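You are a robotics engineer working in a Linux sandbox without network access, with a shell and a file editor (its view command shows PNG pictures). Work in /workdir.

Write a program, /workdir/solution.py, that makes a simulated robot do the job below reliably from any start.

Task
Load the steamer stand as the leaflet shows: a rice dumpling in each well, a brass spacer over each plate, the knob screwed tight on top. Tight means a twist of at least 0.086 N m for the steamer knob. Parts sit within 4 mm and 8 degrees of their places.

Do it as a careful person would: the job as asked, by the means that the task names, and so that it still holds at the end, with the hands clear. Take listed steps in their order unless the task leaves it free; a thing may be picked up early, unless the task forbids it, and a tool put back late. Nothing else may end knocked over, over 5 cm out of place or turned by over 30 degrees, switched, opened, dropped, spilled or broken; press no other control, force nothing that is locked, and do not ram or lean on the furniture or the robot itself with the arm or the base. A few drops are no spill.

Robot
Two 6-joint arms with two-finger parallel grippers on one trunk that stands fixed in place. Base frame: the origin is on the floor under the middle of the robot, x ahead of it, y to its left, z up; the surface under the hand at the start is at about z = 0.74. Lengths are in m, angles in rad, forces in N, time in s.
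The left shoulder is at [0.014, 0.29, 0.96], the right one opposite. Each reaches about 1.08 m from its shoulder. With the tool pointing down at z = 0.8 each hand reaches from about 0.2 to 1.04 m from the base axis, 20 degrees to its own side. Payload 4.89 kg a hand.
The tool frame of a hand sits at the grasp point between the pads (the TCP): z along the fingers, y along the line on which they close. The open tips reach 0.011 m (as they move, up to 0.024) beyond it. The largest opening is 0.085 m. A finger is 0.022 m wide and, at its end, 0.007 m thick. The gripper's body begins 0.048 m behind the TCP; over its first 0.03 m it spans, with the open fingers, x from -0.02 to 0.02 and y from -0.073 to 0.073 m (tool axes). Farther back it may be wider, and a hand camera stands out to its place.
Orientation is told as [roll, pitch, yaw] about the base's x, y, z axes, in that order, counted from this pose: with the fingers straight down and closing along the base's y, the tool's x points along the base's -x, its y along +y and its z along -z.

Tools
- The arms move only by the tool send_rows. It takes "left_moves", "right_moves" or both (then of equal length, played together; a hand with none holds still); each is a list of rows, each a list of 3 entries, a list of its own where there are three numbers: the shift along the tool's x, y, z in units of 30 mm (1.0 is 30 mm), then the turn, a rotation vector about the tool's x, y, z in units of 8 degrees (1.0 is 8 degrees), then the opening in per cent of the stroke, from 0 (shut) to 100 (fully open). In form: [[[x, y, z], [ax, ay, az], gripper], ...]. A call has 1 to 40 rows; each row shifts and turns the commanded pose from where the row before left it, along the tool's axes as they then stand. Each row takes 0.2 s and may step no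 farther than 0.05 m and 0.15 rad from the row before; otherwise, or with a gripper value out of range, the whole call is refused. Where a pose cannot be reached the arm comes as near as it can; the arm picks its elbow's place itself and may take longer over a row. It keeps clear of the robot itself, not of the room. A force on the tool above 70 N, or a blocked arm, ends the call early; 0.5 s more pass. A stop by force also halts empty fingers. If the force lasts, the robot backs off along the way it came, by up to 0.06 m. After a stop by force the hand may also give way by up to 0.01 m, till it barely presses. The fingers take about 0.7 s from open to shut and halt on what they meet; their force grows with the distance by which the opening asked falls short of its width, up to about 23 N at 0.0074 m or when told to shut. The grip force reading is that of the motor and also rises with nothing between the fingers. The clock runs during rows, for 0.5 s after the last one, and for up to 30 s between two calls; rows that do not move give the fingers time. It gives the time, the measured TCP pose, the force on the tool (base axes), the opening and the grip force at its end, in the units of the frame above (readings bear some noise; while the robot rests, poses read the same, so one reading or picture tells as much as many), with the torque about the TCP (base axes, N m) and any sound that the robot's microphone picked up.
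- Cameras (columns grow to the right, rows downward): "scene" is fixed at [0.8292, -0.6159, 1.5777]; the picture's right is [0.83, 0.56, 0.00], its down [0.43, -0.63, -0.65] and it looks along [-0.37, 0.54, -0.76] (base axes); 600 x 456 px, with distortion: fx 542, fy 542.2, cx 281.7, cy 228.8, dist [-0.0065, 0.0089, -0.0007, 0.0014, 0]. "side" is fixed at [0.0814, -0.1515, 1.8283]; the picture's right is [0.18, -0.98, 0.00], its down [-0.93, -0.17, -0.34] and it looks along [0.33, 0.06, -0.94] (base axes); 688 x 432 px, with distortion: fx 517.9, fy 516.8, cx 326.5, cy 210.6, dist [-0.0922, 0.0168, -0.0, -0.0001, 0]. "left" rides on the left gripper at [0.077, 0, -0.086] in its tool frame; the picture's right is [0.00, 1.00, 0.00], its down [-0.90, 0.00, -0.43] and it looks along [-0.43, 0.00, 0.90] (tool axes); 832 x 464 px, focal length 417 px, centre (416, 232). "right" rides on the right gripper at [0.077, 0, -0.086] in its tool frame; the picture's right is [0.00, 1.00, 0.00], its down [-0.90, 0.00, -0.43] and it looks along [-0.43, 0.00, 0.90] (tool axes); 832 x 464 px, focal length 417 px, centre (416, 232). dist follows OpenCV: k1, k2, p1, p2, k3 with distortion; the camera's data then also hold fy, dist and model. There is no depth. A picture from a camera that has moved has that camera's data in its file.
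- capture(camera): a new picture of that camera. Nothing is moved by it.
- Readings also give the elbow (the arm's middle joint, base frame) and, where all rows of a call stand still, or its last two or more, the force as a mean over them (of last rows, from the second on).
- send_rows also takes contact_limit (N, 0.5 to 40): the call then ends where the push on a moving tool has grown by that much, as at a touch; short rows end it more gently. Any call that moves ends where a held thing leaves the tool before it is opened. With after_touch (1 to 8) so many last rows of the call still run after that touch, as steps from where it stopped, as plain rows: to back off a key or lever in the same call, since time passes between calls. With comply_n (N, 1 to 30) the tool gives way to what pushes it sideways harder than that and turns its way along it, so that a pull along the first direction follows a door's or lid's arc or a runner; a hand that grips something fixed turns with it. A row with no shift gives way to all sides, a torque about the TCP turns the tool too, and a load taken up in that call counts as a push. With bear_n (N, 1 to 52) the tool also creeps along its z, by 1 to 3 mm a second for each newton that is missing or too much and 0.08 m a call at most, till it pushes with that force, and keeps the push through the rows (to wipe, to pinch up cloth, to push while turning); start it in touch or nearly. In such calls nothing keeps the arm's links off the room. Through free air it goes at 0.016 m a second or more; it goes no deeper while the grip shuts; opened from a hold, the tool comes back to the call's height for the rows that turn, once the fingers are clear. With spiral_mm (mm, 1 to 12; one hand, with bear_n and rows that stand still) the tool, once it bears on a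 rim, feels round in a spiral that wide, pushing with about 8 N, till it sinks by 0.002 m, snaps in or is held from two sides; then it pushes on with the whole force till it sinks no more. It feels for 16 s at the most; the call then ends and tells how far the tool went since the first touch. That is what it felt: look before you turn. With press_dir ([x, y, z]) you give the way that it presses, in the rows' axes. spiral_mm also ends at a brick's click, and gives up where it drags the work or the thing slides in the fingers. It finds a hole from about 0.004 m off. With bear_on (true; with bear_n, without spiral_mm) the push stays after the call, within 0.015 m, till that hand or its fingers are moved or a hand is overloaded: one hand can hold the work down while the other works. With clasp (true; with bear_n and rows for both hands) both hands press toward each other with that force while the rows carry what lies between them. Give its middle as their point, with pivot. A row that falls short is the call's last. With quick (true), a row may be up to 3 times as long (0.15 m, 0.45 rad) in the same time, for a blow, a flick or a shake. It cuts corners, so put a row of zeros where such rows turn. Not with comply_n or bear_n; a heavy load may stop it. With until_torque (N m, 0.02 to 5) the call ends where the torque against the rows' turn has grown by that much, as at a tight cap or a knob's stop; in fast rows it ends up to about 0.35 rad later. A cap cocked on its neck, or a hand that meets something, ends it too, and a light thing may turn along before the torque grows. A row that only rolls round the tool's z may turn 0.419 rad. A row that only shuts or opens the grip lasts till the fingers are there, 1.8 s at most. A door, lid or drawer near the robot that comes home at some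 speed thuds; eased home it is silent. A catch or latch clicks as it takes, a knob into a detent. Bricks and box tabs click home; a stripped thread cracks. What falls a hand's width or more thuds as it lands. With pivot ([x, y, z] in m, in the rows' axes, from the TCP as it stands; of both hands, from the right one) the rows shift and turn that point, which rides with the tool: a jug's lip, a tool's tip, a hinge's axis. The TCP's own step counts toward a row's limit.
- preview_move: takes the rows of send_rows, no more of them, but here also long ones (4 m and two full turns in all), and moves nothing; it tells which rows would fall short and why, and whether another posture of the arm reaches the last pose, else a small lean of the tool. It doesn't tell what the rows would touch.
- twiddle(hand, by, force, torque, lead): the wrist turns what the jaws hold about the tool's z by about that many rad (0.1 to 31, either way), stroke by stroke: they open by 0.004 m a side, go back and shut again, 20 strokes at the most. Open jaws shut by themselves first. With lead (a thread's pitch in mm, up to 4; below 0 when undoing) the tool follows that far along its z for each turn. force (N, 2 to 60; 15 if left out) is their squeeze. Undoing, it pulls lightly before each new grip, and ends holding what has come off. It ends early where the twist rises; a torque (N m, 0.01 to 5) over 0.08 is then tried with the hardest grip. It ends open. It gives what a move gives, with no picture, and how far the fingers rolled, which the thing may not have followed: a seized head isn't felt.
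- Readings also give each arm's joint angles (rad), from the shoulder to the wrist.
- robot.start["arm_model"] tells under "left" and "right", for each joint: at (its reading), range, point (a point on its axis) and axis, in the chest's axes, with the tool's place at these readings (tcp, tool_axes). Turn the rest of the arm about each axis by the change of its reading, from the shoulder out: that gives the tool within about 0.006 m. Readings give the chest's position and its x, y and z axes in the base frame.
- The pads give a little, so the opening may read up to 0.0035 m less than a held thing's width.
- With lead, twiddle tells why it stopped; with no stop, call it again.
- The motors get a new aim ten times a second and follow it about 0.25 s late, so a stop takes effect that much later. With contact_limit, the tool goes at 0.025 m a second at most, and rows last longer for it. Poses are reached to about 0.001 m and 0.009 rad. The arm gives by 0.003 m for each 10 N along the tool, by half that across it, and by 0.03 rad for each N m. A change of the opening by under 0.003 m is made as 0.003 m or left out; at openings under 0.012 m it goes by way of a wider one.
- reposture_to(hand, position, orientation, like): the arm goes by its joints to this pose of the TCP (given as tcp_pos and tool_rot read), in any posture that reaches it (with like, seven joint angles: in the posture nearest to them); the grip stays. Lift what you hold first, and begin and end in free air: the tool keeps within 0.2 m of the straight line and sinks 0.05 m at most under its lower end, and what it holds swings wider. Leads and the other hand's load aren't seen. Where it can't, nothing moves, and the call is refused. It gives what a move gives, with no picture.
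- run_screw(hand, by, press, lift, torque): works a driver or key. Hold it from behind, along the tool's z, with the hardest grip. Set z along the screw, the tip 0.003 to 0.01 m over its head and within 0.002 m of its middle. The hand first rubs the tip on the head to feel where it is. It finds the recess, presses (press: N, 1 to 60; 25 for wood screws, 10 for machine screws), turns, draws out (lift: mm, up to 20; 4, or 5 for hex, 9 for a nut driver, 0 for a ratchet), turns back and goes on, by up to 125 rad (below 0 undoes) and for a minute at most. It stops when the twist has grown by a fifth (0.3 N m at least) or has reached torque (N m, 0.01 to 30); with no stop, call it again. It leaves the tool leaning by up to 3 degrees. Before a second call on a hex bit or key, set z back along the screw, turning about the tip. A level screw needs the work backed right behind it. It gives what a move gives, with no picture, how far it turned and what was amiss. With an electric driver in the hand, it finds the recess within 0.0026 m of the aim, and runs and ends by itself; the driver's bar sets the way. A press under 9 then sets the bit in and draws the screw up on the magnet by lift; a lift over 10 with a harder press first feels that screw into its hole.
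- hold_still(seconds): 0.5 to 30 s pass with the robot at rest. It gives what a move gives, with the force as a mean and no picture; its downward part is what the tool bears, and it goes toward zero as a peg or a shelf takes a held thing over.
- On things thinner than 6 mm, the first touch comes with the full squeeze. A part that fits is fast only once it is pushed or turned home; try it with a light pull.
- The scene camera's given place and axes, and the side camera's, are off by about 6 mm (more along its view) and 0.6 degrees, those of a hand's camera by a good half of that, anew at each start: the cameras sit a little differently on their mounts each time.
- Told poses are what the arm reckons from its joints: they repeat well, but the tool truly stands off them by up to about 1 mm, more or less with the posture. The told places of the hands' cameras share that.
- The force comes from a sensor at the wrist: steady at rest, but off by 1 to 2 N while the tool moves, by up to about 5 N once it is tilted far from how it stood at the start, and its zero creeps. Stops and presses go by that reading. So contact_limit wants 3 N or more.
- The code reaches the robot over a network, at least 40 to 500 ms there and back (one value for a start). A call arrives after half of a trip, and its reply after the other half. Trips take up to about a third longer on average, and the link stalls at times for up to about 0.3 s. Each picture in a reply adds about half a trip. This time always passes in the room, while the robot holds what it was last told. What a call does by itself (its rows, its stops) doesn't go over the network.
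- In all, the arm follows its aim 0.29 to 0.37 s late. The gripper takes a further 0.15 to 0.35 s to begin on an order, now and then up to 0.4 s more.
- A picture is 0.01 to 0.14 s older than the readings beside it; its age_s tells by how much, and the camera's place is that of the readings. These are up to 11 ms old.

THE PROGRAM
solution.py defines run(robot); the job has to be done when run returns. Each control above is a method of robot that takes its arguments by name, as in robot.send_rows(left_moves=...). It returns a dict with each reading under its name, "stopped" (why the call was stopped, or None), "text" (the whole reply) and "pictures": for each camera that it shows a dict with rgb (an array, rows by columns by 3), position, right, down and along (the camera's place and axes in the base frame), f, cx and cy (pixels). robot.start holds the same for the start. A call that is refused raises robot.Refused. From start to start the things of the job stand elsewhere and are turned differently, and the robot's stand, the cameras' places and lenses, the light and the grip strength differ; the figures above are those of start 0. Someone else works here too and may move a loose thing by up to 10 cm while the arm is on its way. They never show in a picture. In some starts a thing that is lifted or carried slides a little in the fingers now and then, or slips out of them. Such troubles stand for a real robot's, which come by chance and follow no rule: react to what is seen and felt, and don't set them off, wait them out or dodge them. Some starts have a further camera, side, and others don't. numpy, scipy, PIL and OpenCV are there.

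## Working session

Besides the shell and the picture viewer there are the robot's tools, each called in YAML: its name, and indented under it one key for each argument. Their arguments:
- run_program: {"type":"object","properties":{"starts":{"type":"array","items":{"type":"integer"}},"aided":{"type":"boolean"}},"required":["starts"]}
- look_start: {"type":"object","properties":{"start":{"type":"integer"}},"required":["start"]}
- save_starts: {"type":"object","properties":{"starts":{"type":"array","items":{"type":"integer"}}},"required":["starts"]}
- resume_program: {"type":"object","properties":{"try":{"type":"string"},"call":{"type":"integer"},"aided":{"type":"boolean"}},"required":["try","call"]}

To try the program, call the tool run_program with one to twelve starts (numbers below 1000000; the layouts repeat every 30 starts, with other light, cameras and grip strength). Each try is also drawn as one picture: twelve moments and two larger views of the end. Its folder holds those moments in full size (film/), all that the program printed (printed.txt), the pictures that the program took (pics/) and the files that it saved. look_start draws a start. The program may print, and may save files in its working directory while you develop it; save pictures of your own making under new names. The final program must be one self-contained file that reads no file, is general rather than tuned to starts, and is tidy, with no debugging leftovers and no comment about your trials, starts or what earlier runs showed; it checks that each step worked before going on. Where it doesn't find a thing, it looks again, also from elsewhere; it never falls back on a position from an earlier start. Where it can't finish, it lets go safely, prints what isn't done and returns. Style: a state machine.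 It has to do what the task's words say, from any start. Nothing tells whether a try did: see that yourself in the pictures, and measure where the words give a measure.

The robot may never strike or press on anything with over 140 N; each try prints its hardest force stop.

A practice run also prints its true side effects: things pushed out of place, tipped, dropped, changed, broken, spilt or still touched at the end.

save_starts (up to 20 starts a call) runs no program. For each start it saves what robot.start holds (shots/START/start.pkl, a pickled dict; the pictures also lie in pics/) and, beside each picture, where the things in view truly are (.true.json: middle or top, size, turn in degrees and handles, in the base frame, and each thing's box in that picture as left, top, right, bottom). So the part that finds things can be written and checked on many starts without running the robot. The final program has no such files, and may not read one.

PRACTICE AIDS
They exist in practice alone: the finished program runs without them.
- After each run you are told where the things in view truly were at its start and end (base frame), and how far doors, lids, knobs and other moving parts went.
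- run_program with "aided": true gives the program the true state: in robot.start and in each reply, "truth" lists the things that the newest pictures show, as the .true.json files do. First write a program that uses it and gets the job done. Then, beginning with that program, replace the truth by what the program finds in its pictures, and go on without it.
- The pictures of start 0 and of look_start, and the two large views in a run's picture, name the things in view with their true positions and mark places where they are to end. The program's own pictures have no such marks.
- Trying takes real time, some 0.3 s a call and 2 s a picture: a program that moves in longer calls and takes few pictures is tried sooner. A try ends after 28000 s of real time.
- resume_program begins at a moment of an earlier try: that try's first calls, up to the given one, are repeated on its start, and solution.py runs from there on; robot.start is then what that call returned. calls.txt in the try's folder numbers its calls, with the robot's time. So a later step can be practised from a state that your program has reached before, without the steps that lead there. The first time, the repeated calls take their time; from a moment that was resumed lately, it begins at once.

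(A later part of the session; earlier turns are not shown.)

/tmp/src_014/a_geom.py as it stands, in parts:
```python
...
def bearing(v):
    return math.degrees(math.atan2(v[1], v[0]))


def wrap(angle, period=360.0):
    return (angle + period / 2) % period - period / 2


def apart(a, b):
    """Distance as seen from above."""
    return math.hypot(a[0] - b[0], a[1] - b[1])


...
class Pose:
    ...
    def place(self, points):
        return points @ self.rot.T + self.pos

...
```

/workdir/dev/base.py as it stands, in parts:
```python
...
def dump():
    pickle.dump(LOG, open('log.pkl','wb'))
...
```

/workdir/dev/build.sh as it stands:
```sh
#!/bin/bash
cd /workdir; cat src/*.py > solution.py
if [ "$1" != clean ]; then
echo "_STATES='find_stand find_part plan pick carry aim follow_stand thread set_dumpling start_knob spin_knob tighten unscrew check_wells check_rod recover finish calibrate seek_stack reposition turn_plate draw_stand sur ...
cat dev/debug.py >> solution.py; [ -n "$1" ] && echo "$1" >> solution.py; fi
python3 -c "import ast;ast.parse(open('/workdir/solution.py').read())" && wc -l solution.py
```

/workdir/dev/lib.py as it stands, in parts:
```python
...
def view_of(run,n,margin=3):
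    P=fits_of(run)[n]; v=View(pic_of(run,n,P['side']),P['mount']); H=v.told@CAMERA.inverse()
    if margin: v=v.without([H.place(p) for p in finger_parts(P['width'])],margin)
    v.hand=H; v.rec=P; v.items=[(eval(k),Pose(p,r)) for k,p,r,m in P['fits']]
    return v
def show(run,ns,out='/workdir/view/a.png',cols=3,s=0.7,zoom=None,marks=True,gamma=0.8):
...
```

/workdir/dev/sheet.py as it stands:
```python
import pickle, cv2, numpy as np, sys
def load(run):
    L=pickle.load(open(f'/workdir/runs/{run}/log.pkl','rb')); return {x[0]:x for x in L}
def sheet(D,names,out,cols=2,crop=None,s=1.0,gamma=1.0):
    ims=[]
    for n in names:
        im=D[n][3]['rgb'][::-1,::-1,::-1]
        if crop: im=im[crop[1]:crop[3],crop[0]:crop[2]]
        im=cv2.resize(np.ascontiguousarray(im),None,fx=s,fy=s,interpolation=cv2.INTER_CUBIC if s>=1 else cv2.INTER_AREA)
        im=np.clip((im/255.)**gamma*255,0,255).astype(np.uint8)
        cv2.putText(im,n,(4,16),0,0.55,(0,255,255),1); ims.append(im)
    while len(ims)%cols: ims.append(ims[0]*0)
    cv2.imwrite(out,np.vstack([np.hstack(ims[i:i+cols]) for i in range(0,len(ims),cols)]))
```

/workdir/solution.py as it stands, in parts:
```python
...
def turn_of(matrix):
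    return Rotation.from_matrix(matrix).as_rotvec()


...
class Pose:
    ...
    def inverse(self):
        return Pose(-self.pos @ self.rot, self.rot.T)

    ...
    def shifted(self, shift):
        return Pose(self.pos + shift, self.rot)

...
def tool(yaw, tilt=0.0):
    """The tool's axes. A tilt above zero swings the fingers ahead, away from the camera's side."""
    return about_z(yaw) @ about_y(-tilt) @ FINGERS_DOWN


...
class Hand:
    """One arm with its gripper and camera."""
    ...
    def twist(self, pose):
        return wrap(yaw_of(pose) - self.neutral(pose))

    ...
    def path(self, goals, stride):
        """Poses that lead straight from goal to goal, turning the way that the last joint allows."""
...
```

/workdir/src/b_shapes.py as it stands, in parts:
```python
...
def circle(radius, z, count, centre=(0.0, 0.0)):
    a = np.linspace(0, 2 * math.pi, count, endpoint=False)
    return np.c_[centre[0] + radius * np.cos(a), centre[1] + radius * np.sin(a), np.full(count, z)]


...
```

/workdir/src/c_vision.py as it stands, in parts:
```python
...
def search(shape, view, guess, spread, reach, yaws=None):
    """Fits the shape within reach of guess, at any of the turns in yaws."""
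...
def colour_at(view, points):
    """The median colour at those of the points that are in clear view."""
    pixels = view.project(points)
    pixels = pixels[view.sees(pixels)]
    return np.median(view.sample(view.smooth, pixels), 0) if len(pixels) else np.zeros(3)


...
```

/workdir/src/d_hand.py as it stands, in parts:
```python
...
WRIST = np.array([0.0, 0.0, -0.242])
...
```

```bash
cd /workdir; cat > /tmp/a.py <<'E'
exec(open('/workdir/dev/lib.py').read())
L=[('032_start29',560),('032_start9',498),('032_start6',305),('032_start29',556)]
show('032_start29',L,s=1.6,cols=4,zoom=220,marks=False)
for r,n in L:
    v=view_of(r,n); sh,p=v.items[0]
    print(r,n,colour_at(v,p.place(circle(0.66*0.011,0.65*0.018,16))),colour_at(v,p.place(circle(0.66*0.011,0.018,16))))
E
python3 /tmp/a.py; cat src/c_vision.py
```

```text
032_start29 560 [46.43 63.82  5.82] [143.82 126.01  48.22]
032_start9 498 [56.57 66.06  7.5 ] [167.69 139.34  52.66]
032_start6 305 [118.11  89.96  28.68] [119.98  92.4   34.35]
032_start29 556 [88.09 91.59 21.33] [212.36 178.4   81.91]
# ---------------------------------------------------------------- pictures

BINS = 12    # classes of edge direction


class View:
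    """One picture of a hand camera. mount corrects the camera's told place and axes (a shift and a turn)."""

    def __init__(self, picture, mount):
        self.rgb = picture["rgb"].astype(np.float32)
        axes = Rotation.from_matrix(np.stack([picture[k] for k in ("right", "down", "along")], 1)).as_matrix()
        self.told = Pose(np.array(picture["position"], float), axes)
        self.mount = mount.copy()
        self.camera = self.told @ Pose(mount[:3], turn(mount[3:]))
        self.f = float(picture["f"])
        self.centre = np.array([picture["cx"], picture["cy"]], float) - 0.5
        self.clear = np.zeros(self.rgb.shape[:2], np.uint8)
        self.clear[4:-4, 4:-4] = 1

    def project(self, points):
        rays = self.camera.local(points)
        return rays[..., :2] / np.maximum(rays[..., 2:], 0.01) * self.f + self.centre

    def on_level(self, pixels, z):
        """Where the rays through these pixels meet the level z."""
        flat = (np.asarray(pixels, float) - self.centre) / self.f
        rays = np.concatenate([flat, np.ones(flat.shape[:-1] + (1,))], -1) @ self.camera.rot.T
        return self.camera.pos + rays * (z - self.camera.pos[2]) / np.minimum(rays[..., 2:], -0.05)

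    def pixel_size(self, point):
        return max(self.camera.local(point)[2], 0.05) / self.f

    def without(self, things, margin):
        """The same view with the outlines of these convex point sets left out of all measurements."""
        view = copy.copy(self)
        view.clear = self.clear.copy()
        for points in things:
            hull = cv2.convexHull(np.round(np.clip(self.project(points), -4000, 4000)).astype(np.int32))
            cv2.fillConvexPoly(view.clear, hull, 0)
            cv2.polylines(view.clear, [hull], True, 0, 2 * margin)
        return view

    def index(self, pixels):
        """Flat indices of pixels; those outside the picture land on its hidden border."""
        rows, columns = self.clear.shape
        return (np.clip(pixels[..., 1] + 0.5, 0, rows - 1).astype(np.int32) * columns
                + np.clip(pixels[..., 0] + 0.5, 0, columns - 1).astype(np.int32))

    def sees(self, pixels):
        return self.clear.ravel()[self.index(pixels)] > 0

    @staticmethod
    def sample(image, pixels):
        grid = np.ascontiguousarray(pixels, np.float32).reshape(len(pixels), -1, 2)
        values = cv2.remap(image, grid, None, cv2.INTER_LINEAR, borderMode=cv2.BORDER_REPLICATE)
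        return values.reshape(pixels.shape[:-1] + image.shape[2:])

    @cached_property
    def smooth(self):
        return cv2.GaussianBlur(self.rgb, (0, 0), 0.9)

    @cached_property
    def grey(self):
        return self.smooth.mean(2)

    @cached_property
    def slopes(self):
        return [cv2.Sobel(self.smooth, cv2.CV_32F, *order, scale=1 / (8 * math.sqrt(3))) for order in ((1, 0), (0, 1))]

    @cached_property
    def level(self):
        return cv2.GaussianBlur(self.grey, (0, 0), 4) + 25

    @cached_property
    def edge_maps(self):
        """For each direction, how near each pixel lies to an edge whose normal has that direction (0 to 1)."""
        gx, gy = self.slopes
        xx, yy, xy = (gx * gx).sum(2), (gy * gy).sum(2), (gx * gy).sum(2)
        angle = 0.5 * np.arctan2(2 * xy, xx - yy)
        strength = np.sqrt(np.hypot(xx - yy, 2 * xy))
        grid = np.dstack(np.meshgrid(*[np.arange(n, dtype=np.float32) for n in strength.shape[::-1]]))
        across = np.dstack([np.cos(angle), np.sin(angle)])
        crest = (strength >= self.sample(strength, grid + across)) & (strength >= self.sample(strength, grid - across))
        weight = np.clip((strength / self.level - 0.008) / 0.022, 0, 1) * crest
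        maps = []
        for k in range(BINS):
            facing = np.clip((np.cos(2 * (angle - k * math.pi / BINS)) - 0.6) / 0.25, 0, 1)
            near = cv2.dilate((weight * facing).astype(np.float32), np.ones((3, 3), np.uint8))
            maps.append(cv2.GaussianBlur(near, (0, 0), 1.0).ravel())
        return np.array(maps)

    @cached_property
    def spot_strength(self):
        """How much darker each pixel is than its ring of neighbours."""
        best = np.zeros_like(self.grey)
        for size in (1.0, 2.2):
            image = cv2.GaussianBlur(np.log(self.grey + 25), (0, 0), size)
            xx, yy, xy = (cv2.Sobel(image, cv2.CV_32F, *order, scale=0.25) for order in ((2, 0), (0, 2), (1, 1)))
            best = np.maximum(best, ((xx + yy) / 2 - np.hypot((xx - yy) / 2, xy)) * (size ** 2 + 1.5))
        return best

    @cached_property
    def spot_map(self):
        near = cv2.dilate(np.clip((self.spot_strength - 0.008) / 0.025, 0, 1), np.ones((3, 3), np.uint8))
        return cv2.GaussianBlur(near, (0, 0), 1.2).ravel()

    def edges_of(self, shape, pose):
        """The shape's edge points in the base frame, their pixels and their normals in the picture."""
        points, ways = shape.contours(pose.local(self.camera.pos))
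        points = pose.place(points)
        pixels = self.project(points)
        along = unit(self.project(points + 0.0005 * ways @ pose.rot.T) - pixels)
        return points, pixels, np.c_[along[:, 1], -along[:, 0]]

    def find_edges(self, pixels, normals, reach):
        """How far along each normal the likeliest edge lies, and how much it is to be trusted."""
        steps = np.arange(-reach - 0.5, reach + 0.51, 0.5)
        line = pixels[:, None] + steps[None, :, None] * normals[:, None]
        aside = np.c_[-normals[:, 1], normals[:, 0]][:, None]
        gx, gy = (sum(self.sample(s, line + k * aside) for k in (-1.5, 0, 1.5)) / 3 for s in self.slopes)
        nx, ny = normals[:, 0, None, None], normals[:, 1, None, None]
        across, along = np.linalg.norm(gx * nx + gy * ny, axis=2), np.linalg.norm(gy * nx - gx * ny, axis=2)
        crest = (across[:, 1:-1] >= across[:, :-2]) & (across[:, 1:-1] > across[:, 2:])
        crest &= (across > 1.5 * along)[:, 1:-1] & self.sees(line)[:, 1:-1]
        merit = crest * across[:, 1:-1] * np.exp(-(steps[1:-1] / reach) ** 2)
        rows, best = np.arange(len(pixels)), merit.argmax(1) + 1
        before, peak, after = (across[rows, best + k] for k in (-1, 0, 1))
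        offset = steps[best] + np.clip(0.25 * (after - before) / (2 * peak - before - after + 1e-6), -0.25, 0.25)
        trust = np.clip((peak / self.sample(self.level, pixels) - 0.005) / 0.02, 0, 1)
        return offset, trust * (merit.max(1) > 0)

    def find_spots(self, pixels, reach):
        """The shift from each pixel to the nearest dark spot, and how much it is to be trusted."""
        steps = np.arange(-math.ceil(reach), math.ceil(reach) + 1)
        grid = np.dstack(np.meshgrid(steps, steps)).reshape(-1, 2)
        around = np.round(pixels)[:, None] + grid
        strength = self.sample(self.spot_strength, around)
        peak = around[np.arange(len(pixels)), (strength * np.exp(-(grid ** 2).sum(1) / (2 * reach) ** 2)).argmax(1)]
        patch = np.dstack(np.meshgrid([-2, -1, 0, 1, 2], [-2, -1, 0, 1, 2])).reshape(-1, 2)
        values = self.sample(self.spot_strength, peak[:, None] + patch)
        mass = np.maximum(values - 0.4 * values[:, 12:13], 0) + 1e-9
        shift = peak + mass @ patch / mass.sum(1, keepdims=True) - pixels
        return shift, np.clip((values[:, 12] - 0.008) / 0.02, 0, 1) * self.sees(pixels)

    def motion(self, points, origin):
        """How the points' pixels move with a shift of the part and a turn about its origin (n x 2 x 6)."""
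        rays = self.camera.local(points)
        slope = np.zeros((len(points), 2, 3))
        slope[:, 0, 0] = slope[:, 1, 1] = 1
        slope[:, :, 2] = -rays[:, :2] / rays[:, 2:]
        slope = slope * (self.f / rays[:, 2, None, None]) @ self.camera.rot.T
        return np.concatenate([slope, np.cross((points - origin)[:, None], slope)], 2)


@dataclass(eq=False)
class Sighting:
    """A shape fitted to one view. info and pull are the normal equations of a further step from pose."""
    shape: Shape
    view: View
    pose: Pose
    info: np.ndarray
    pull: np.ndarray
    match: float     # share of the visible edge points that lie on an edge
    shown: float     # share of the edge points that are visible
    spots: int       # steam holes found in their places


def doubt(across, height, lean=0.2, yaw=30.0):
    """Standard deviations of a pose, as a step in the base's axes."""
    return np.r_[across, across, height, np.radians([lean, lean, yaw])]


def fit(shape, view, guess, spread, reaches=(5, 3, 2, 2)):
    """Draws the shape onto the edges and spots near guess; spread tells how far guess is in doubt."""
    pose, stiffness = guess, np.diag(1 / spread ** 2)
    play = shape.slack / view.pixel_size(guess.pos)
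    for reach in reaches:
        points, pixels, normals = view.edges_of(shape, pose)
        visible = view.sees(pixels)
        miss, trust = view.find_edges(pixels, normals, reach + round(play / 2))
        trust = trust * visible
        rows = np.einsum("ni,nij->nj", normals, view.motion(points, pose.pos))
        edges = len(rows)
        if len(shape.spots):
            points = pose.place(shape.spots)
            shift, spot_trust = view.find_spots(view.project(points), reach)
            rows = np.vstack([rows, view.motion(points, pose.pos).reshape(-1, 6)])
            miss, trust = np.r_[miss, shift.ravel()], np.r_[trust, 4 * np.repeat(spot_trust, 2)]
        scale = max(0.3 * reach, 0.6 * play)
        step = np.zeros(6)
        for _ in range(6):
            weight = trust / (1 + ((miss - rows @ step) / scale) ** 2) / scale ** 2
            info = rows.T @ (rows * weight[:, None])
            step = np.linalg.solve(info + stiffness, rows.T @ (weight * miss) - stiffness @ pose.step_from(guess))
        pose, miss = pose.stepped(step), miss - rows @ step
    hit = (np.abs(miss) < max(1.2, play)) & (trust > 0.25)
    return Sighting(shape, view, pose, info, rows.T @ (weight * miss), hit[:edges].sum() / max(visible.sum(), 10),
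                    visible.mean(), int(hit[edges:].reshape(-1, 2).all(1).sum()))


def rate(shape, view, pose, shifts):
    """For each shift of the pose, how well the shape's edges and spots agree with the picture (0 to 1)."""
    points, _, normals = view.edges_of(shape, pose)
    facing = np.round(np.arctan2(normals[:, 1], normals[:, 0]) * BINS / math.pi).astype(int) % BINS
    index = view.index(view.project(points + shifts[:, None]))
    visible = view.clear.ravel()[index]
    total, count = (view.edge_maps[facing, index] * visible).sum(1), visible.sum(1)
    if len(shape.spots):
        index = view.index(view.project(pose.place(shape.spots) + shifts[:, None]))
        visible = view.clear.ravel()[index]
        total, count = total + 8 * (view.spot_map[index] * visible).sum(1), count + 8 * visible.sum(1)
    return total / (count + 0.1 * len(points) + 5)


def level_grid(reach, step):
    line = np.arange(-round(reach / step), round(reach / step) + 1) * step
    return np.dstack(np.meshgrid(line, line, 0.0)).reshape(-1, 3)


def best_fit(shape, view, tries, shifts, spread):
    """Fits the shape from that one of the tries, and that shift of it, which agrees best with the picture."""
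    rates = np.array([rate(shape, view, pose, shifts) for pose in tries]) - 3 * np.linalg.norm(shifts, axis=1)
    which, where = np.unravel_index(rates.argmax(), rates.shape)
    return fit(shape, view, tries[which].shifted(shifts[where]), spread)


def search(shape, view, guess, spread, reach, yaws=None):
    """Fits the shape within reach of guess, at any of the turns in yaws."""
    ray = guess.pos - view.camera.pos
    rises = [0.0] if spread[2] < 0.004 else [-spread[2], 0.0, spread[2]]
    tries = [Pose(guess.pos + ray * rise / min(ray[2], -0.1), guess.rot @ about_z(yaw))
             for yaw in yaws or shape.yaws for rise in rises]
    return best_fit(shape, view, tries, level_grid(reach, 2 * view.pixel_size(guess.pos)), spread)


def fuse(sightings, guess, spread, mount_spread=1e-6):
    """The pose, and the camera's mount, that suit all the sightings best; also their worst disagreement (m)."""
    mount = sightings[-1].view.mount
    info = np.diag(1 / np.r_[spread, np.broadcast_to(mount_spread, 6)] ** 2)
    pull, terms = np.zeros(12), []
    for s in sightings:
        ray, axes = s.pose.pos - s.view.camera.pos, s.view.camera.rot
        lever = np.block([[axes, -skew(ray) @ axes], [np.zeros((3, 3)), axes]])
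        noise = lever @ np.diag([0.0002 ** 2] * 3 + [0.0008 ** 2] * 3) @ lever.T
        noise[:3, :3] += np.outer(ray, ray) * (0.4 * s.shape.slack / s.shape.radius) ** 2
        soften = np.linalg.inv(np.eye(6) + s.info @ noise)
        rows = np.hstack([np.eye(6), -lever])
        miss = s.pose.step_from(guess) + lever @ (mount - s.view.mount)
        info += rows.T @ soften @ s.info @ rows
        pull += rows.T @ soften @ (s.info @ miss + s.pull)
        terms.append((rows, miss, ray))
    step = np.linalg.solve(info, pull)
    worst = max(np.linalg.norm(np.cross((rows @ step - miss)[:3], unit(ray))) for rows, miss, ray in terms)
    return guess.stepped(step[:6]), mount + step[6:], worst


def scan(shape, view, rest, most):
    """The poses in the whole view, best first, in which the shape would fit; they are level shifts of rest."""
    found = []
    rows, columns = view.clear.shape
    corners = view.on_level([[0, 0], [columns, 0], [0, rows], [columns, rows]], rest.pos[2])
    low = np.maximum(corners.min(0), view.camera.pos - 0.42)
    high = np.minimum(corners.max(0), view.camera.pos + 0.42)
    for x in np.arange(low[0], high[0] + 0.04, 0.04):
        for y in np.arange(low[1], high[1] + 0.04, 0.04):
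            middle = np.array([x, y, rest.pos[2]])
            if np.any(np.abs(view.project(middle) - view.centre) > view.centre + 30):
                continue
            shifts = level_grid(0.021, 2 * view.pixel_size(middle))
            rates = rate(shape, view, Pose(middle, rest.rot), shifts)
            for _ in range(2):
                best = rates.argmax()
                found.append((rates[best], middle + shifts[best]))
                rates = rates * (np.linalg.norm(shifts - shifts[best], axis=1) > shape.radius)
    places = []
    for value, place in sorted(found, key=lambda item: -item[0]):
        if value > 0.3 and len(places) < most and all(apart(place, other) > shape.radius for other in places):
            places.append(place)
    return [Pose(place, rest.rot) for place in places]


def colour_at(view, points):
    """The median colour at those of the points that are in clear view."""
    pixels = view.project(points)
    pixels = pixels[view.sees(pixels)]
    return np.median(view.sample(view.smooth, pixels), 0) if len(pixels) else np.zeros(3)


def is_brass(colour):
    red, green, blue = colour
    return red > 1.7 * blue + 5 and 0.66 * red < green < 0.97 * red + 3 and green > 1.5 * blue


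def is_green(colour):
    return (colour[..., 1] > 1.12 * colour[..., 0]) & (colour[..., 1] > 1.12 * colour[..., 2]) & (colour[..., 1] > 20)


def has_dark_edge(s):
    """Whether a band inside the knob's outline is darker than the ground outside; its middle may glare."""
    _, outline, _ = s.view.edges_of(TUMBLES["knob"].shape, s.pose)
    middle = outline.mean(0)
    bands = s.view.sample(s.view.grey, middle + np.multiply.outer((1.3, 0.94, 0.88, 0.82), outline - middle))
    return np.mean(bands[1:].min(0) < 0.88 * bands[0]) > 0.6


def is_plain(s):
    """Whether the sighting has a sharp outline round a light and even inside, as a dumpling has and a glint has not."""
    view = s.view
    _, outline, normals = view.edges_of(s.shape, s.pose)
    spokes = outline - outline.mean(0)
    inside = outline - np.multiply.outer((0.3, 0.55, 0.8), spokes)
    grey = np.median(view.sample(view.grey, inside))
    slope = np.linalg.norm(np.dstack([view.sample(slopes, inside) for slopes in view.slopes]), axis=2)
    miss, trust = view.find_edges(outline, normals, 2)
    return (grey > 0.4 * np.percentile(view.grey, 90)
            and np.percentile(slope, 90) * np.linalg.norm(spokes, axis=1).mean() < 1.3 * (grey + 25)
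            and np.mean(((np.abs(miss) < 1.5) & (trust > 0.99))[view.sees(outline)]) > 0.5)


def convinces(s):
    """Whether the sighting really shows its part."""
    if s.shape.name not in TUMBLES:
        return s.shown > 0.15 and (s.match > (0.7 if len(s.shape.spots) else 0.6) or s.match > 0.4 and s.spots >= 4)
    if s.match < 0.52 or s.shown < 0.6:
        return False
    if s.shape.name == "knob":
        return has_dark_edge(s)
    colour = colour_at(s.view, s.pose.place(circle(0.66 * s.shape.radius, 0.65 * s.shape.height, 16)))
    return is_brass(colour) if s.shape.name == "spacer" else colour.min() > max(25, 0.62 * colour.max())


def shows_rod(view, pos, foot):
    """Whether the rod rises from a stand or plate that stands on the level foot at pos."""
    end = Pose(pos + UP * (ROD_TOP - foot))
    return search(ROD_END, view, end, doubt(0.002, 0.002), 0.003).match > 0.55


def detect(shape, view, z, play=0.003):
    """All the convincing sightings of an upright shape whose foot is within about play of the level z."""
    plate = len(shape.spots) > 0
    spread = doubt(0.004, play, 5 if plate else 0.2)
    found = [search(shape, view, pose, spread, 0.004 if plate else 0.002)
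             for pose in scan(PLATE_RIM if plate else shape, view, Pose(UP * z), 5 if plate else 20)]
    found = [s for s in found if convinces(s) and s.shown > 0.55 and (s.spots >= 6 or not plate)]
    return sorted(found, key=lambda s: -s.match)


def detect_fallen(tumble, view, z):
    """All the convincing sightings of a part that lies on its side on the level z."""
    found = [fit(tumble.shape, view, pose, doubt(0.003, 0.002, 1, 10))
             for rest in tumble.rests(UP * z) if 80 < rest.lean < 100 for pose in scan(tumble.shape, view, rest, 5)]
    return [s for s in found if s.match > 0.65 and convinces(s)]


def attitude(tumble, views, point):
    """How a part lies on the level of point, from its outlines in several views; also how well they match."""
    def sight(pose, lean):
        return [best_fit(tumble.shape, view, [pose], level_grid(0.004, 0.001), doubt(0.002, 0.001, lean, lean))
                for view in views]

    def match(sightings):
        return np.mean([s.match for s in sightings])

    results = []
    for pose, _ in sorted(((pose, match(sight(pose, 0.2))) for pose in tumble.rests(point)), key=lambda r: -r[1])[:5]:
        pose = fuse(sight(pose, 8), pose, doubt(0.004, 0.002, 8, 12))[0]
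        results.append((pose, match(sight(pose, 0.2))))
    return max(results, key=lambda result: result[1])


def find_leaflet(view, stand):
    """The pose of the leaflet's foot, the first straight edge behind the stand; unseen, it counts as close behind."""
    shifts, yaws = np.outer(np.arange(0.09, 0.36, 0.001), (1, 0, 0)), range(-12, 13)
    rates = np.array([rate(LEAFLET_FOOT, view, Pose(stand, about_z(yaw)), shifts) for yaw in yaws])
    if rates.max() < 0.5:
        return Pose(stand + (0.14, 0, 0))
    near = rates[:, :np.argmax(rates.max(0) >= 0.5) + 6]
    yaw, shift = np.unravel_index(near.argmax(), near.shape)
    return Pose(stand + shifts[shift], about_z(yaws[yaw]))


def find_tray(view):
    """The tray's pose, from the green leaf that lines its one end; None unless all the leaf is in view."""
    green = cv2.morphologyEx(is_green(view.smooth).astype(np.uint8) * view.clear, cv2.MORPH_OPEN, np.ones((3, 3)))
    count, labels, stats, _ = cv2.connectedComponentsWithStats(green)
    if count < 2:
        return None
    ground = view.on_level(np.argwhere(labels == 1 + stats[1:, cv2.CC_STAT_AREA].argmax())[:, ::-1], TRAY_FLOOR)
    centre, sides, yaw = cv2.minAreaRect((ground[:, :2] * 1000).astype(np.float32))
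    if np.abs(np.sort(sides) / 1000 - LEAF_SIDES).max() > 0.012:
        return None
    yaw += 0 if sides[0] < sides[1] else 90
    ends = [Pose(at_height(np.array(centre) / 1000, TABLE), about_z(yaw + flip)) for flip in (0, 180)]
    return max(ends, key=lambda pose: rate(TRAY, view, pose, level_grid(0.002, 0.002)).max())
```

View /workdir/view/a.png

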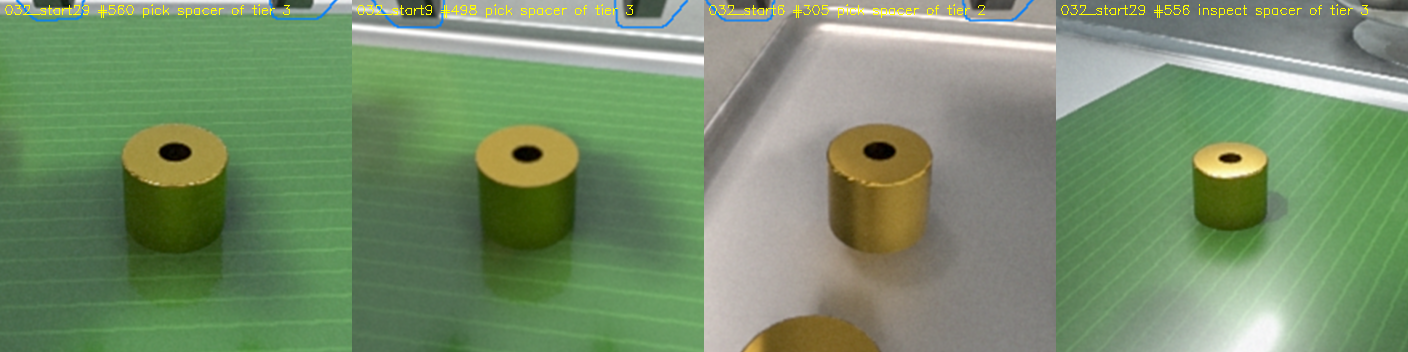

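```bash
cd /workdir; dev/build.sh clean; cat >> solution.py <<'E'

import pickle, re
def run(robot):
    out=[]
    for side in ('left','right'):
        h=Hand(robot,side)
        for tilt,twists in ((0,(0,90,-90)),(36,(0,40,-40,80,-80,130,-130)),(-20,(0,))):
          for tw in twists:
            for z in (0.785,0.96):
                for y in (-0.2,-0.1,0,0.1,0.2,0.3,0.4):
                    p=Pose(np.array([0.5,y*h.sign,z]),tool(0)); yaw=tw-30*h.sign
                    a=Pose(p.pos,tool(yaw,tilt)); 
                    if abs(h.twist(a))>165: continue
                    n0=len(h.path([a],0.2)); 
                    poses=h.path([a],0.2)+[a.shifted((-0.01*k,0,0)) for k in range(1,41-n0)]
                    steps=[u.inverse()@v for u,v in zip([h.pose,*poses],poses)]
                    rows=[[(s.pos/0.03).tolist(),(np.degrees(turn_of(s.rot))/8).tolist(),50] for s in steps]
                    try: t=robot.preview_move(**{side+'_moves':rows})['text']
                    except robot.Refused as e: t='REF '+str(e)
                    out.append((side,tilt,yaw,z,y*h.sign,n0,t))
    pickle.dump(out,open('map.pkl','wb')); print(len(out), out[20][-1][:400])
E
```

```text
1865 solution.py
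```

run_program:
  starts: [8]
  aided: true

```text
start 8: the program ran to its end; ended at 57 s after 300 calls; force stops 0; side effects: none; picture: runs/033_start8/film.png
truly, at the start (base frame, m): steamer stand middle [0.381, 0.143, 0.819], turned -97.0 degrees; steamer plate middle [0.318, 0.505, 0.762], turned -93.0 degrees; rice dumpling middle [0.381, -0.003, 0.761], turned -6.0 degrees; rice dumpling middle [0.349, -0.073, 0.761], turned 126.0 degrees; rice dumpling middle [0.324, -0.147, 0.761], turned 135.0 degrees; brass spacer middle [0.273, 0.013, 0.753], turned 89.0 degrees; steamer plate middle [0.309, 0.336, 0.762], turned -73.0 degrees; rice dumpling middle [0.437, 0.026, 0.761], turned 6.0 degrees; rice dumpling middle [0.415, -0.06, 0.761], turned -72.0 degrees; rice dumpling middle [0.392, -0.174, 0.761], turned 133.0 degrees; brass spacer middle [0.272, -0.041, 0.753], turned 89.0 degrees; steamer plate middle [0.475, 0.412, 0.762], turned -53.0 degrees; rice dumpling middle [0.489, -0.005, 0.761], turned 89.0 degrees; rice dumpling middle [0.487, -0.077, 0.761], turned 126.0 degrees; rice dumpling middle [0.502, -0.147, 0.761], turned 66.0 degrees; brass spacer middle [0.255, -0.103, 0.753], turned 147.0 degrees
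truly, at the end (base frame, m): steamer stand middle [0.381, 0.143, 0.819], turned -97.0 degrees; steamer plate middle [0.318, 0.505, 0.762], turned -93.0 degrees; rice dumpling middle [0.381, -0.003, 0.761], turned -6.0 degrees; rice dumpling middle [0.349, -0.073, 0.761], turned 126.0 degrees; rice dumpling middle [0.324, -0.147, 0.761], turned 135.0 degrees; brass spacer middle [0.273, 0.013, 0.753], turned 89.0 degrees; steamer plate middle [0.309, 0.336, 0.762], turned -73.0 degrees; rice dumpling middle [0.437, 0.026, 0.761], turned 6.0 degrees; rice dumpling middle [0.415, -0.06, 0.761], turned -72.0 degrees; rice dumpling middle [0.392, -0.174, 0.761], turned 133.0 degrees; brass spacer middle [0.272, -0.041, 0.753], turned 89.0 degrees; steamer plate middle [0.475, 0.412, 0.762], turned -53.0 degrees; rice dumpling middle [0.489, -0.005, 0.761], turned 89.0 degrees; rice dumpling middle [0.487, -0.077, 0.761], turned 126.0 degrees; rice dumpling middle [0.502, -0.147, 0.761], turned 66.0 degrees; brass spacer middle [0.255, -0.103, 0.753], turned 147.0 degrees
300 left hand would fall short: row 20, 21, 22, 23, 24, 25, 26, 27, 28, 29, 30, 31, 32, 33, 34, 35, 36, 37, 38, 39, 40 (row 20: the arm would meet the robot's body; short by 0.01 m and 0.0 rad; no clear posture reaches the last pose from here)
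```

```bash
cd /workdir; cat > /tmp/a.py <<'E'
exec(open('/workdir/dev/lib.py').read())
import re
out=pickle.load(open('runs/033_start8/map.pkl','rb'))
rec=[]
for side,tilt,yaw,z,y,n0,t in out:
    m=re.search(r'\(row (\d+): ([^;]*); short by ([0-9.]+) m',t)
    if not m: rec.append((side,tilt,yaw,z,y,None,'ok' if 'REF' not in t else 'ref')); continue
    k=int(m[1])-n0
    if k<1: rec.append((side,tilt,yaw,z,y,None,'pre:'+m[2][:12])); continue
    x=0.5-0.01*k+min(float(m[3]),0.01)
    rec.append((side,tilt,yaw,z,y,x,'B' if 'body' in m[2] else 'J'+m[2][6:8]))
import itertools
for key,g in itertools.groupby(rec,key=lambda r:r[:4]):
    g=list(g); 
    if key[0]=='right' and key[3]>0.9: continue
    print(key,' '.join((f'{r[4]:.1f}:{r[5]*1000:.0f}{r[6]}' if r[5] else f'{r[4]:.1f}:{r[6]}') for r in g))
pickle.dump(rec,open('/tmp/rec.pkl','wb'))
import cv2
im=np.full((900,1500,3),255,np.uint8)
for side,tilt,yaw,z,y,x,w in rec:
    if x is None: continue
    p=Pose(np.array([x,y,z]),tool(yaw,tilt)); W=p.place(WRIST)
    col={0:(255,0,0),36:(0,0,255),-20:(0,160,0)}[tilt]
    c=(int(750-W[1]*1200),int(800-W[0]*1600))
    cv2.circle(im,c,5,col,-1 if z<0.9 else 1) if w=='B' else cv2.drawMarker(im,c,col,1,8)
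for x in np.arange(0,0.5,0.1): cv2.line(im,(0,int(800-x*1600)),(1500,int(800-x*1600)),(200,200,200))
for y in np.arange(-0.6,0.6,0.1): cv2.line(im,(int(750-y*1200),0),(int(750-y*1200),900),(200,200,200))
cv2.imwrite('view/a.png',im)
E
python3 /tmp/a.py
```

```text
('left', 0, -30, 0.785) -0.2:200B -0.1:200B 0.0:200B 0.1:200B 0.2:218B 0.3:300B 0.4:330B
('left', 0, -30, 0.96) -0.2:310Jm  -0.1:ok 0.0:ok 0.1:ok 0.2:ok 0.3:199B 0.4:260B
('left', 0, 60, 0.785) -0.2:218B -0.1:218B 0.0:218B 0.1:218B 0.2:218B 0.3:300B 0.4:330B
('left', 0, 60, 0.96) -0.2:310Jm  -0.1:ok 0.0:ok 0.1:ok 0.2:ok 0.3:210B 0.4:260B
('left', 0, -120, 0.785) -0.2:218B -0.1:218B 0.0:218B 0.1:218B 0.2:218B 0.3:300B 0.4:330B
('left', 0, -120, 0.96) -0.2:310Jm  -0.1:ok 0.0:ok 0.1:ok 0.2:ok 0.3:210B 0.4:260B
('left', 36, -30, 0.785) -0.2:209B -0.1:209B 0.0:209B 0.1:260B 0.2:400B 0.3:450B 0.4:460B
('left', 36, -30, 0.96) -0.2:225Jm  -0.1:ok 0.0:ok 0.1:ok 0.2:318B 0.3:349B 0.4:370B
('left', 36, 10, 0.785) -0.2:344Jm  -0.1:198B 0.0:198B 0.1:198B 0.2:314B 0.3:419B 0.4:458B
('left', 36, 10, 0.96) -0.2:400Jm  -0.1:140B 0.0:139B 0.1:ok 0.2:ok 0.3:340B 0.4:398B
('left', 36, -70, 0.785) -0.2:224B -0.1:224B 0.0:224B 0.1:315B 0.2:380B 0.3:386B 0.4:354B
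('left', 36, -70, 0.96) -0.2:199Jm  -0.1:ok 0.0:ok 0.1:166B 0.2:250B 0.3:316B 0.4:326B
('left', 36, 50, 0.785) -0.2:309Jm  -0.1:286Jm  0.0:220B 0.1:220B 0.2:220B 0.3:320B 0.4:390B
('left', 36, 50, 0.96) -0.2:380Jm  -0.1:340Jm  0.0:ok 0.1:ok 0.2:ok 0.3:145B 0.4:285B
('left', 36, -110, 0.785) -0.2:220B -0.1:220B 0.0:220B 0.1:220B 0.2:269B 0.3:269B 0.4:230B
('left', 36, -110, 0.96) -0.2:ok -0.1:ok 0.0:ok 0.1:ok 0.2:226B 0.3:278B 0.4:275B
('left', 36, 100, 0.785) -0.2:220B -0.1:220B 0.0:220B 0.1:220B 0.2:220B 0.3:220B 0.4:260B
('left', 36, 100, 0.96) -0.2:pre:the arm woul -0.1:236Jm  0.0:ok 0.1:ok 0.2:ok 0.3:ok 0.4:200B
('left', 36, -160, 0.785) -0.2:195B -0.1:195B 0.0:195B 0.1:195B 0.2:195B
('left', 36, -160, 0.96) -0.2:ok -0.1:ok 0.0:ok 0.1:ok 0.2:ok
('left', -20, -30, 0.785) -0.2:200B -0.1:200B 0.0:200B 0.1:200B 0.2:200B 0.3:200B 0.4:247B
('left', -20, -30, 0.96) -0.2:pre:the arm woul -0.1:ok 0.0:ok 0.1:ok 0.2:ok 0.3:164B 0.4:207B
('right', 0, 30, 0.785) 0.2:200B 0.1:200B 0.0:200B -0.1:200B -0.2:219B -0.3:300B -0.4:330B
('right', 0, 120, 0.785) 0.2:219B 0.1:219B 0.0:219B -0.1:219B -0.2:219B -0.3:300B -0.4:330B
('right', 0, -60, 0.785) 0.2:219B 0.1:219B 0.0:219B -0.1:219B -0.2:219B -0.3:300B -0.4:330B
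('right', 36, 30, 0.785) 0.2:210B 0.1:210B 0.0:210B -0.1:265B -0.2:400B -0.3:450B -0.4:460B
('right', 36, 70, 0.785) 0.2:225B 0.1:225B 0.0:225B -0.1:315B -0.2:380B -0.3:386B -0.4:354B
('right', 36, -10, 0.785) 0.2:365Jm  0.1:199B 0.0:199B -0.1:199B -0.2:315B -0.3:419B -0.4:459B
('right', 36, 110, 0.785) 0.2:220B 0.1:220B 0.0:220B -0.1:220B -0.2:270B -0.3:269B -0.4:230B
('right', 36, -50, 0.785) 0.2:330Jm  0.1:308Jm  0.0:220B -0.1:220B -0.2:220B -0.3:320B -0.4:390B
('right', 36, 160, 0.785) 0.2:195B 0.1:195B 0.0:195B -0.1:195B -0.2:195B
('right', 36, -100, 0.785) 0.2:220Jm  0.1:220B 0.0:220B -0.1:220B -0.2:220B -0.3:220B -0.4:260B
('right', -20, 30, 0.785) 0.2:200B 0.1:200B 0.0:200B -0.1:200B -0.2:200B -0.3:200B -0.4:247B
```

View /workdir/view/a.png

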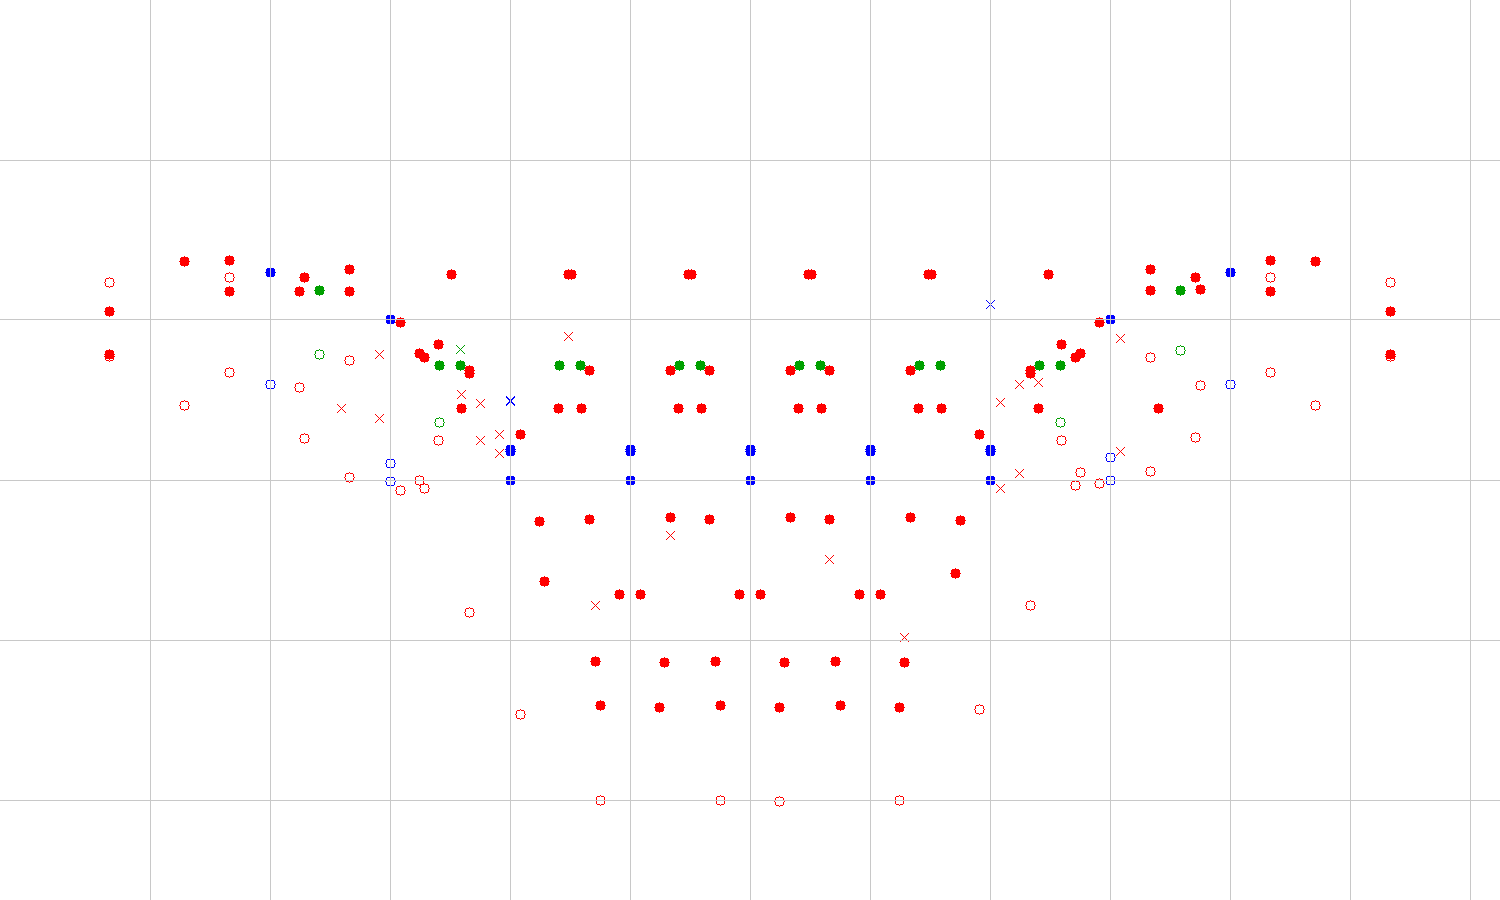

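```bash
cd /workdir; cat > /tmp/a.py <<'E'
exec(open('/workdir/dev/lib.py').read())
rec=pickle.load(open('/tmp/rec.pkl','rb'))
rows=[]
for side,tilt,yaw,z,y,x,w in rec:
    if x is None or side!='left' or w!='B': continue
    p=Pose(np.array([x,y,z]),tool(yaw,tilt)); W=p.place(WRIST); r=apart(W,(0.06,0.42))
    if r<0.3 and not (z<0.9 and x<0.226): 
        tw=wrap(yaw-(bearing(W-np.array([0.06,0.42,0]))+math.degrees(math.asin(min(0.134/r,1)))))
        rows.append((round(W[2],3),tilt,round(tw),round(r*1000),round(x*1000),y,round(bearing(W-np.array([0.06,0.42,0])))))
for r in sorted(rows): print(r)
E
python3 /tmp/a.py
```

```text
(np.float64(0.981), 36, -170, 246, 230, 0.4, 27)
(np.float64(0.981), 36, -144, 258, 269, 0.3, 3)
(np.float64(0.981), 36, -125, 270, 354, 0.4, 25)
(np.float64(0.981), 36, -121, 272, 269, 0.2, -19)
(np.float64(0.981), 36, -102, 278, 386, 0.3, 3)
(np.float64(0.981), 36, -80, 285, 380, 0.2, -18)
(np.float64(0.981), 36, -69, 281, 460, 0.4, 10)
(np.float64(0.981), 36, -57, 278, 315, 0.1, -42)
(np.float64(0.981), 36, -49, 271, 450, 0.3, -10)
(np.float64(0.981), 36, -26, 263, 400, 0.2, -34)
(np.float64(0.981), 36, -11, 262, 458, 0.4, -10)
(np.float64(0.981), 36, 12, 260, 260, 0.1, -73)
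(np.float64(0.981), 36, 13, 262, 419, 0.3, -33)
(np.float64(0.981), 36, 45, 270, 314, 0.2, -65)
(np.float64(0.981), 36, 49, 271, 390, 0.4, -28)
(np.float64(0.981), 36, 76, 284, 320, 0.3, -54)
(np.float64(0.981), 36, 106, 276, 260, 0.4, -35)
(np.float64(1.012), -20, -47, 266, 247, 0.4, -13)
(np.float64(1.027), 0, -145, 271, 330, 0.4, -4)
(np.float64(1.027), 0, -123, 268, 300, 0.3, -27)
(np.float64(1.027), 0, -55, 271, 330, 0.4, -4)
(np.float64(1.027), 0, -33, 268, 300, 0.3, -27)
(np.float64(1.027), 0, 35, 271, 330, 0.4, -4)
(np.float64(1.027), 0, 57, 268, 300, 0.3, -27)
(np.float64(1.156), 36, -161, 287, 275, 0.4, 23)
(np.float64(1.156), 36, -143, 267, 278, 0.3, 3)
(np.float64(1.156), 36, -131, 245, 326, 0.4, 28)
(np.float64(1.156), 36, -123, 231, 226, 0.2, -22)
(np.float64(1.156), 36, -114, 208, 316, 0.3, 4)
(np.float64(1.156), 36, -93, 166, 250, 0.2, -31)
(np.float64(1.156), 36, -89, 194, 370, 0.4, 15)
(np.float64(1.156), 36, -64, 173, 349, 0.3, -16)
(np.float64(1.156), 36, -41, 195, 166, 0.1, -73)
(np.float64(1.156), 36, -24, 201, 318, 0.2, -48)
(np.float64(1.156), 36, -19, 203, 398, 0.4, -13)
(np.float64(1.156), 36, 14, 201, 340, 0.3, -46)
(np.float64(1.156), 36, 48, 186, 285, 0.4, -44)
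(np.float64(1.156), 36, 106, 229, 145, 0.3, -92)
(np.float64(1.156), 36, 108, 230, 200, 0.4, -44)
(np.float64(1.187), -20, -50, 227, 207, 0.4, -16)
(np.float64(1.187), -20, -22, 239, 164, 0.3, -43)
(np.float64(1.202), 0, -156, 201, 260, 0.4, -6)
(np.float64(1.202), 0, -126, 192, 210, 0.3, -39)
(np.float64(1.202), 0, -66, 201, 260, 0.4, -6)
(np.float64(1.202), 0, -36, 184, 199, 0.3, -41)
(np.float64(1.202), 0, 24, 201, 260, 0.4, -6)
(np.float64(1.202), 0, 54, 192, 210, 0.3, -39)
```

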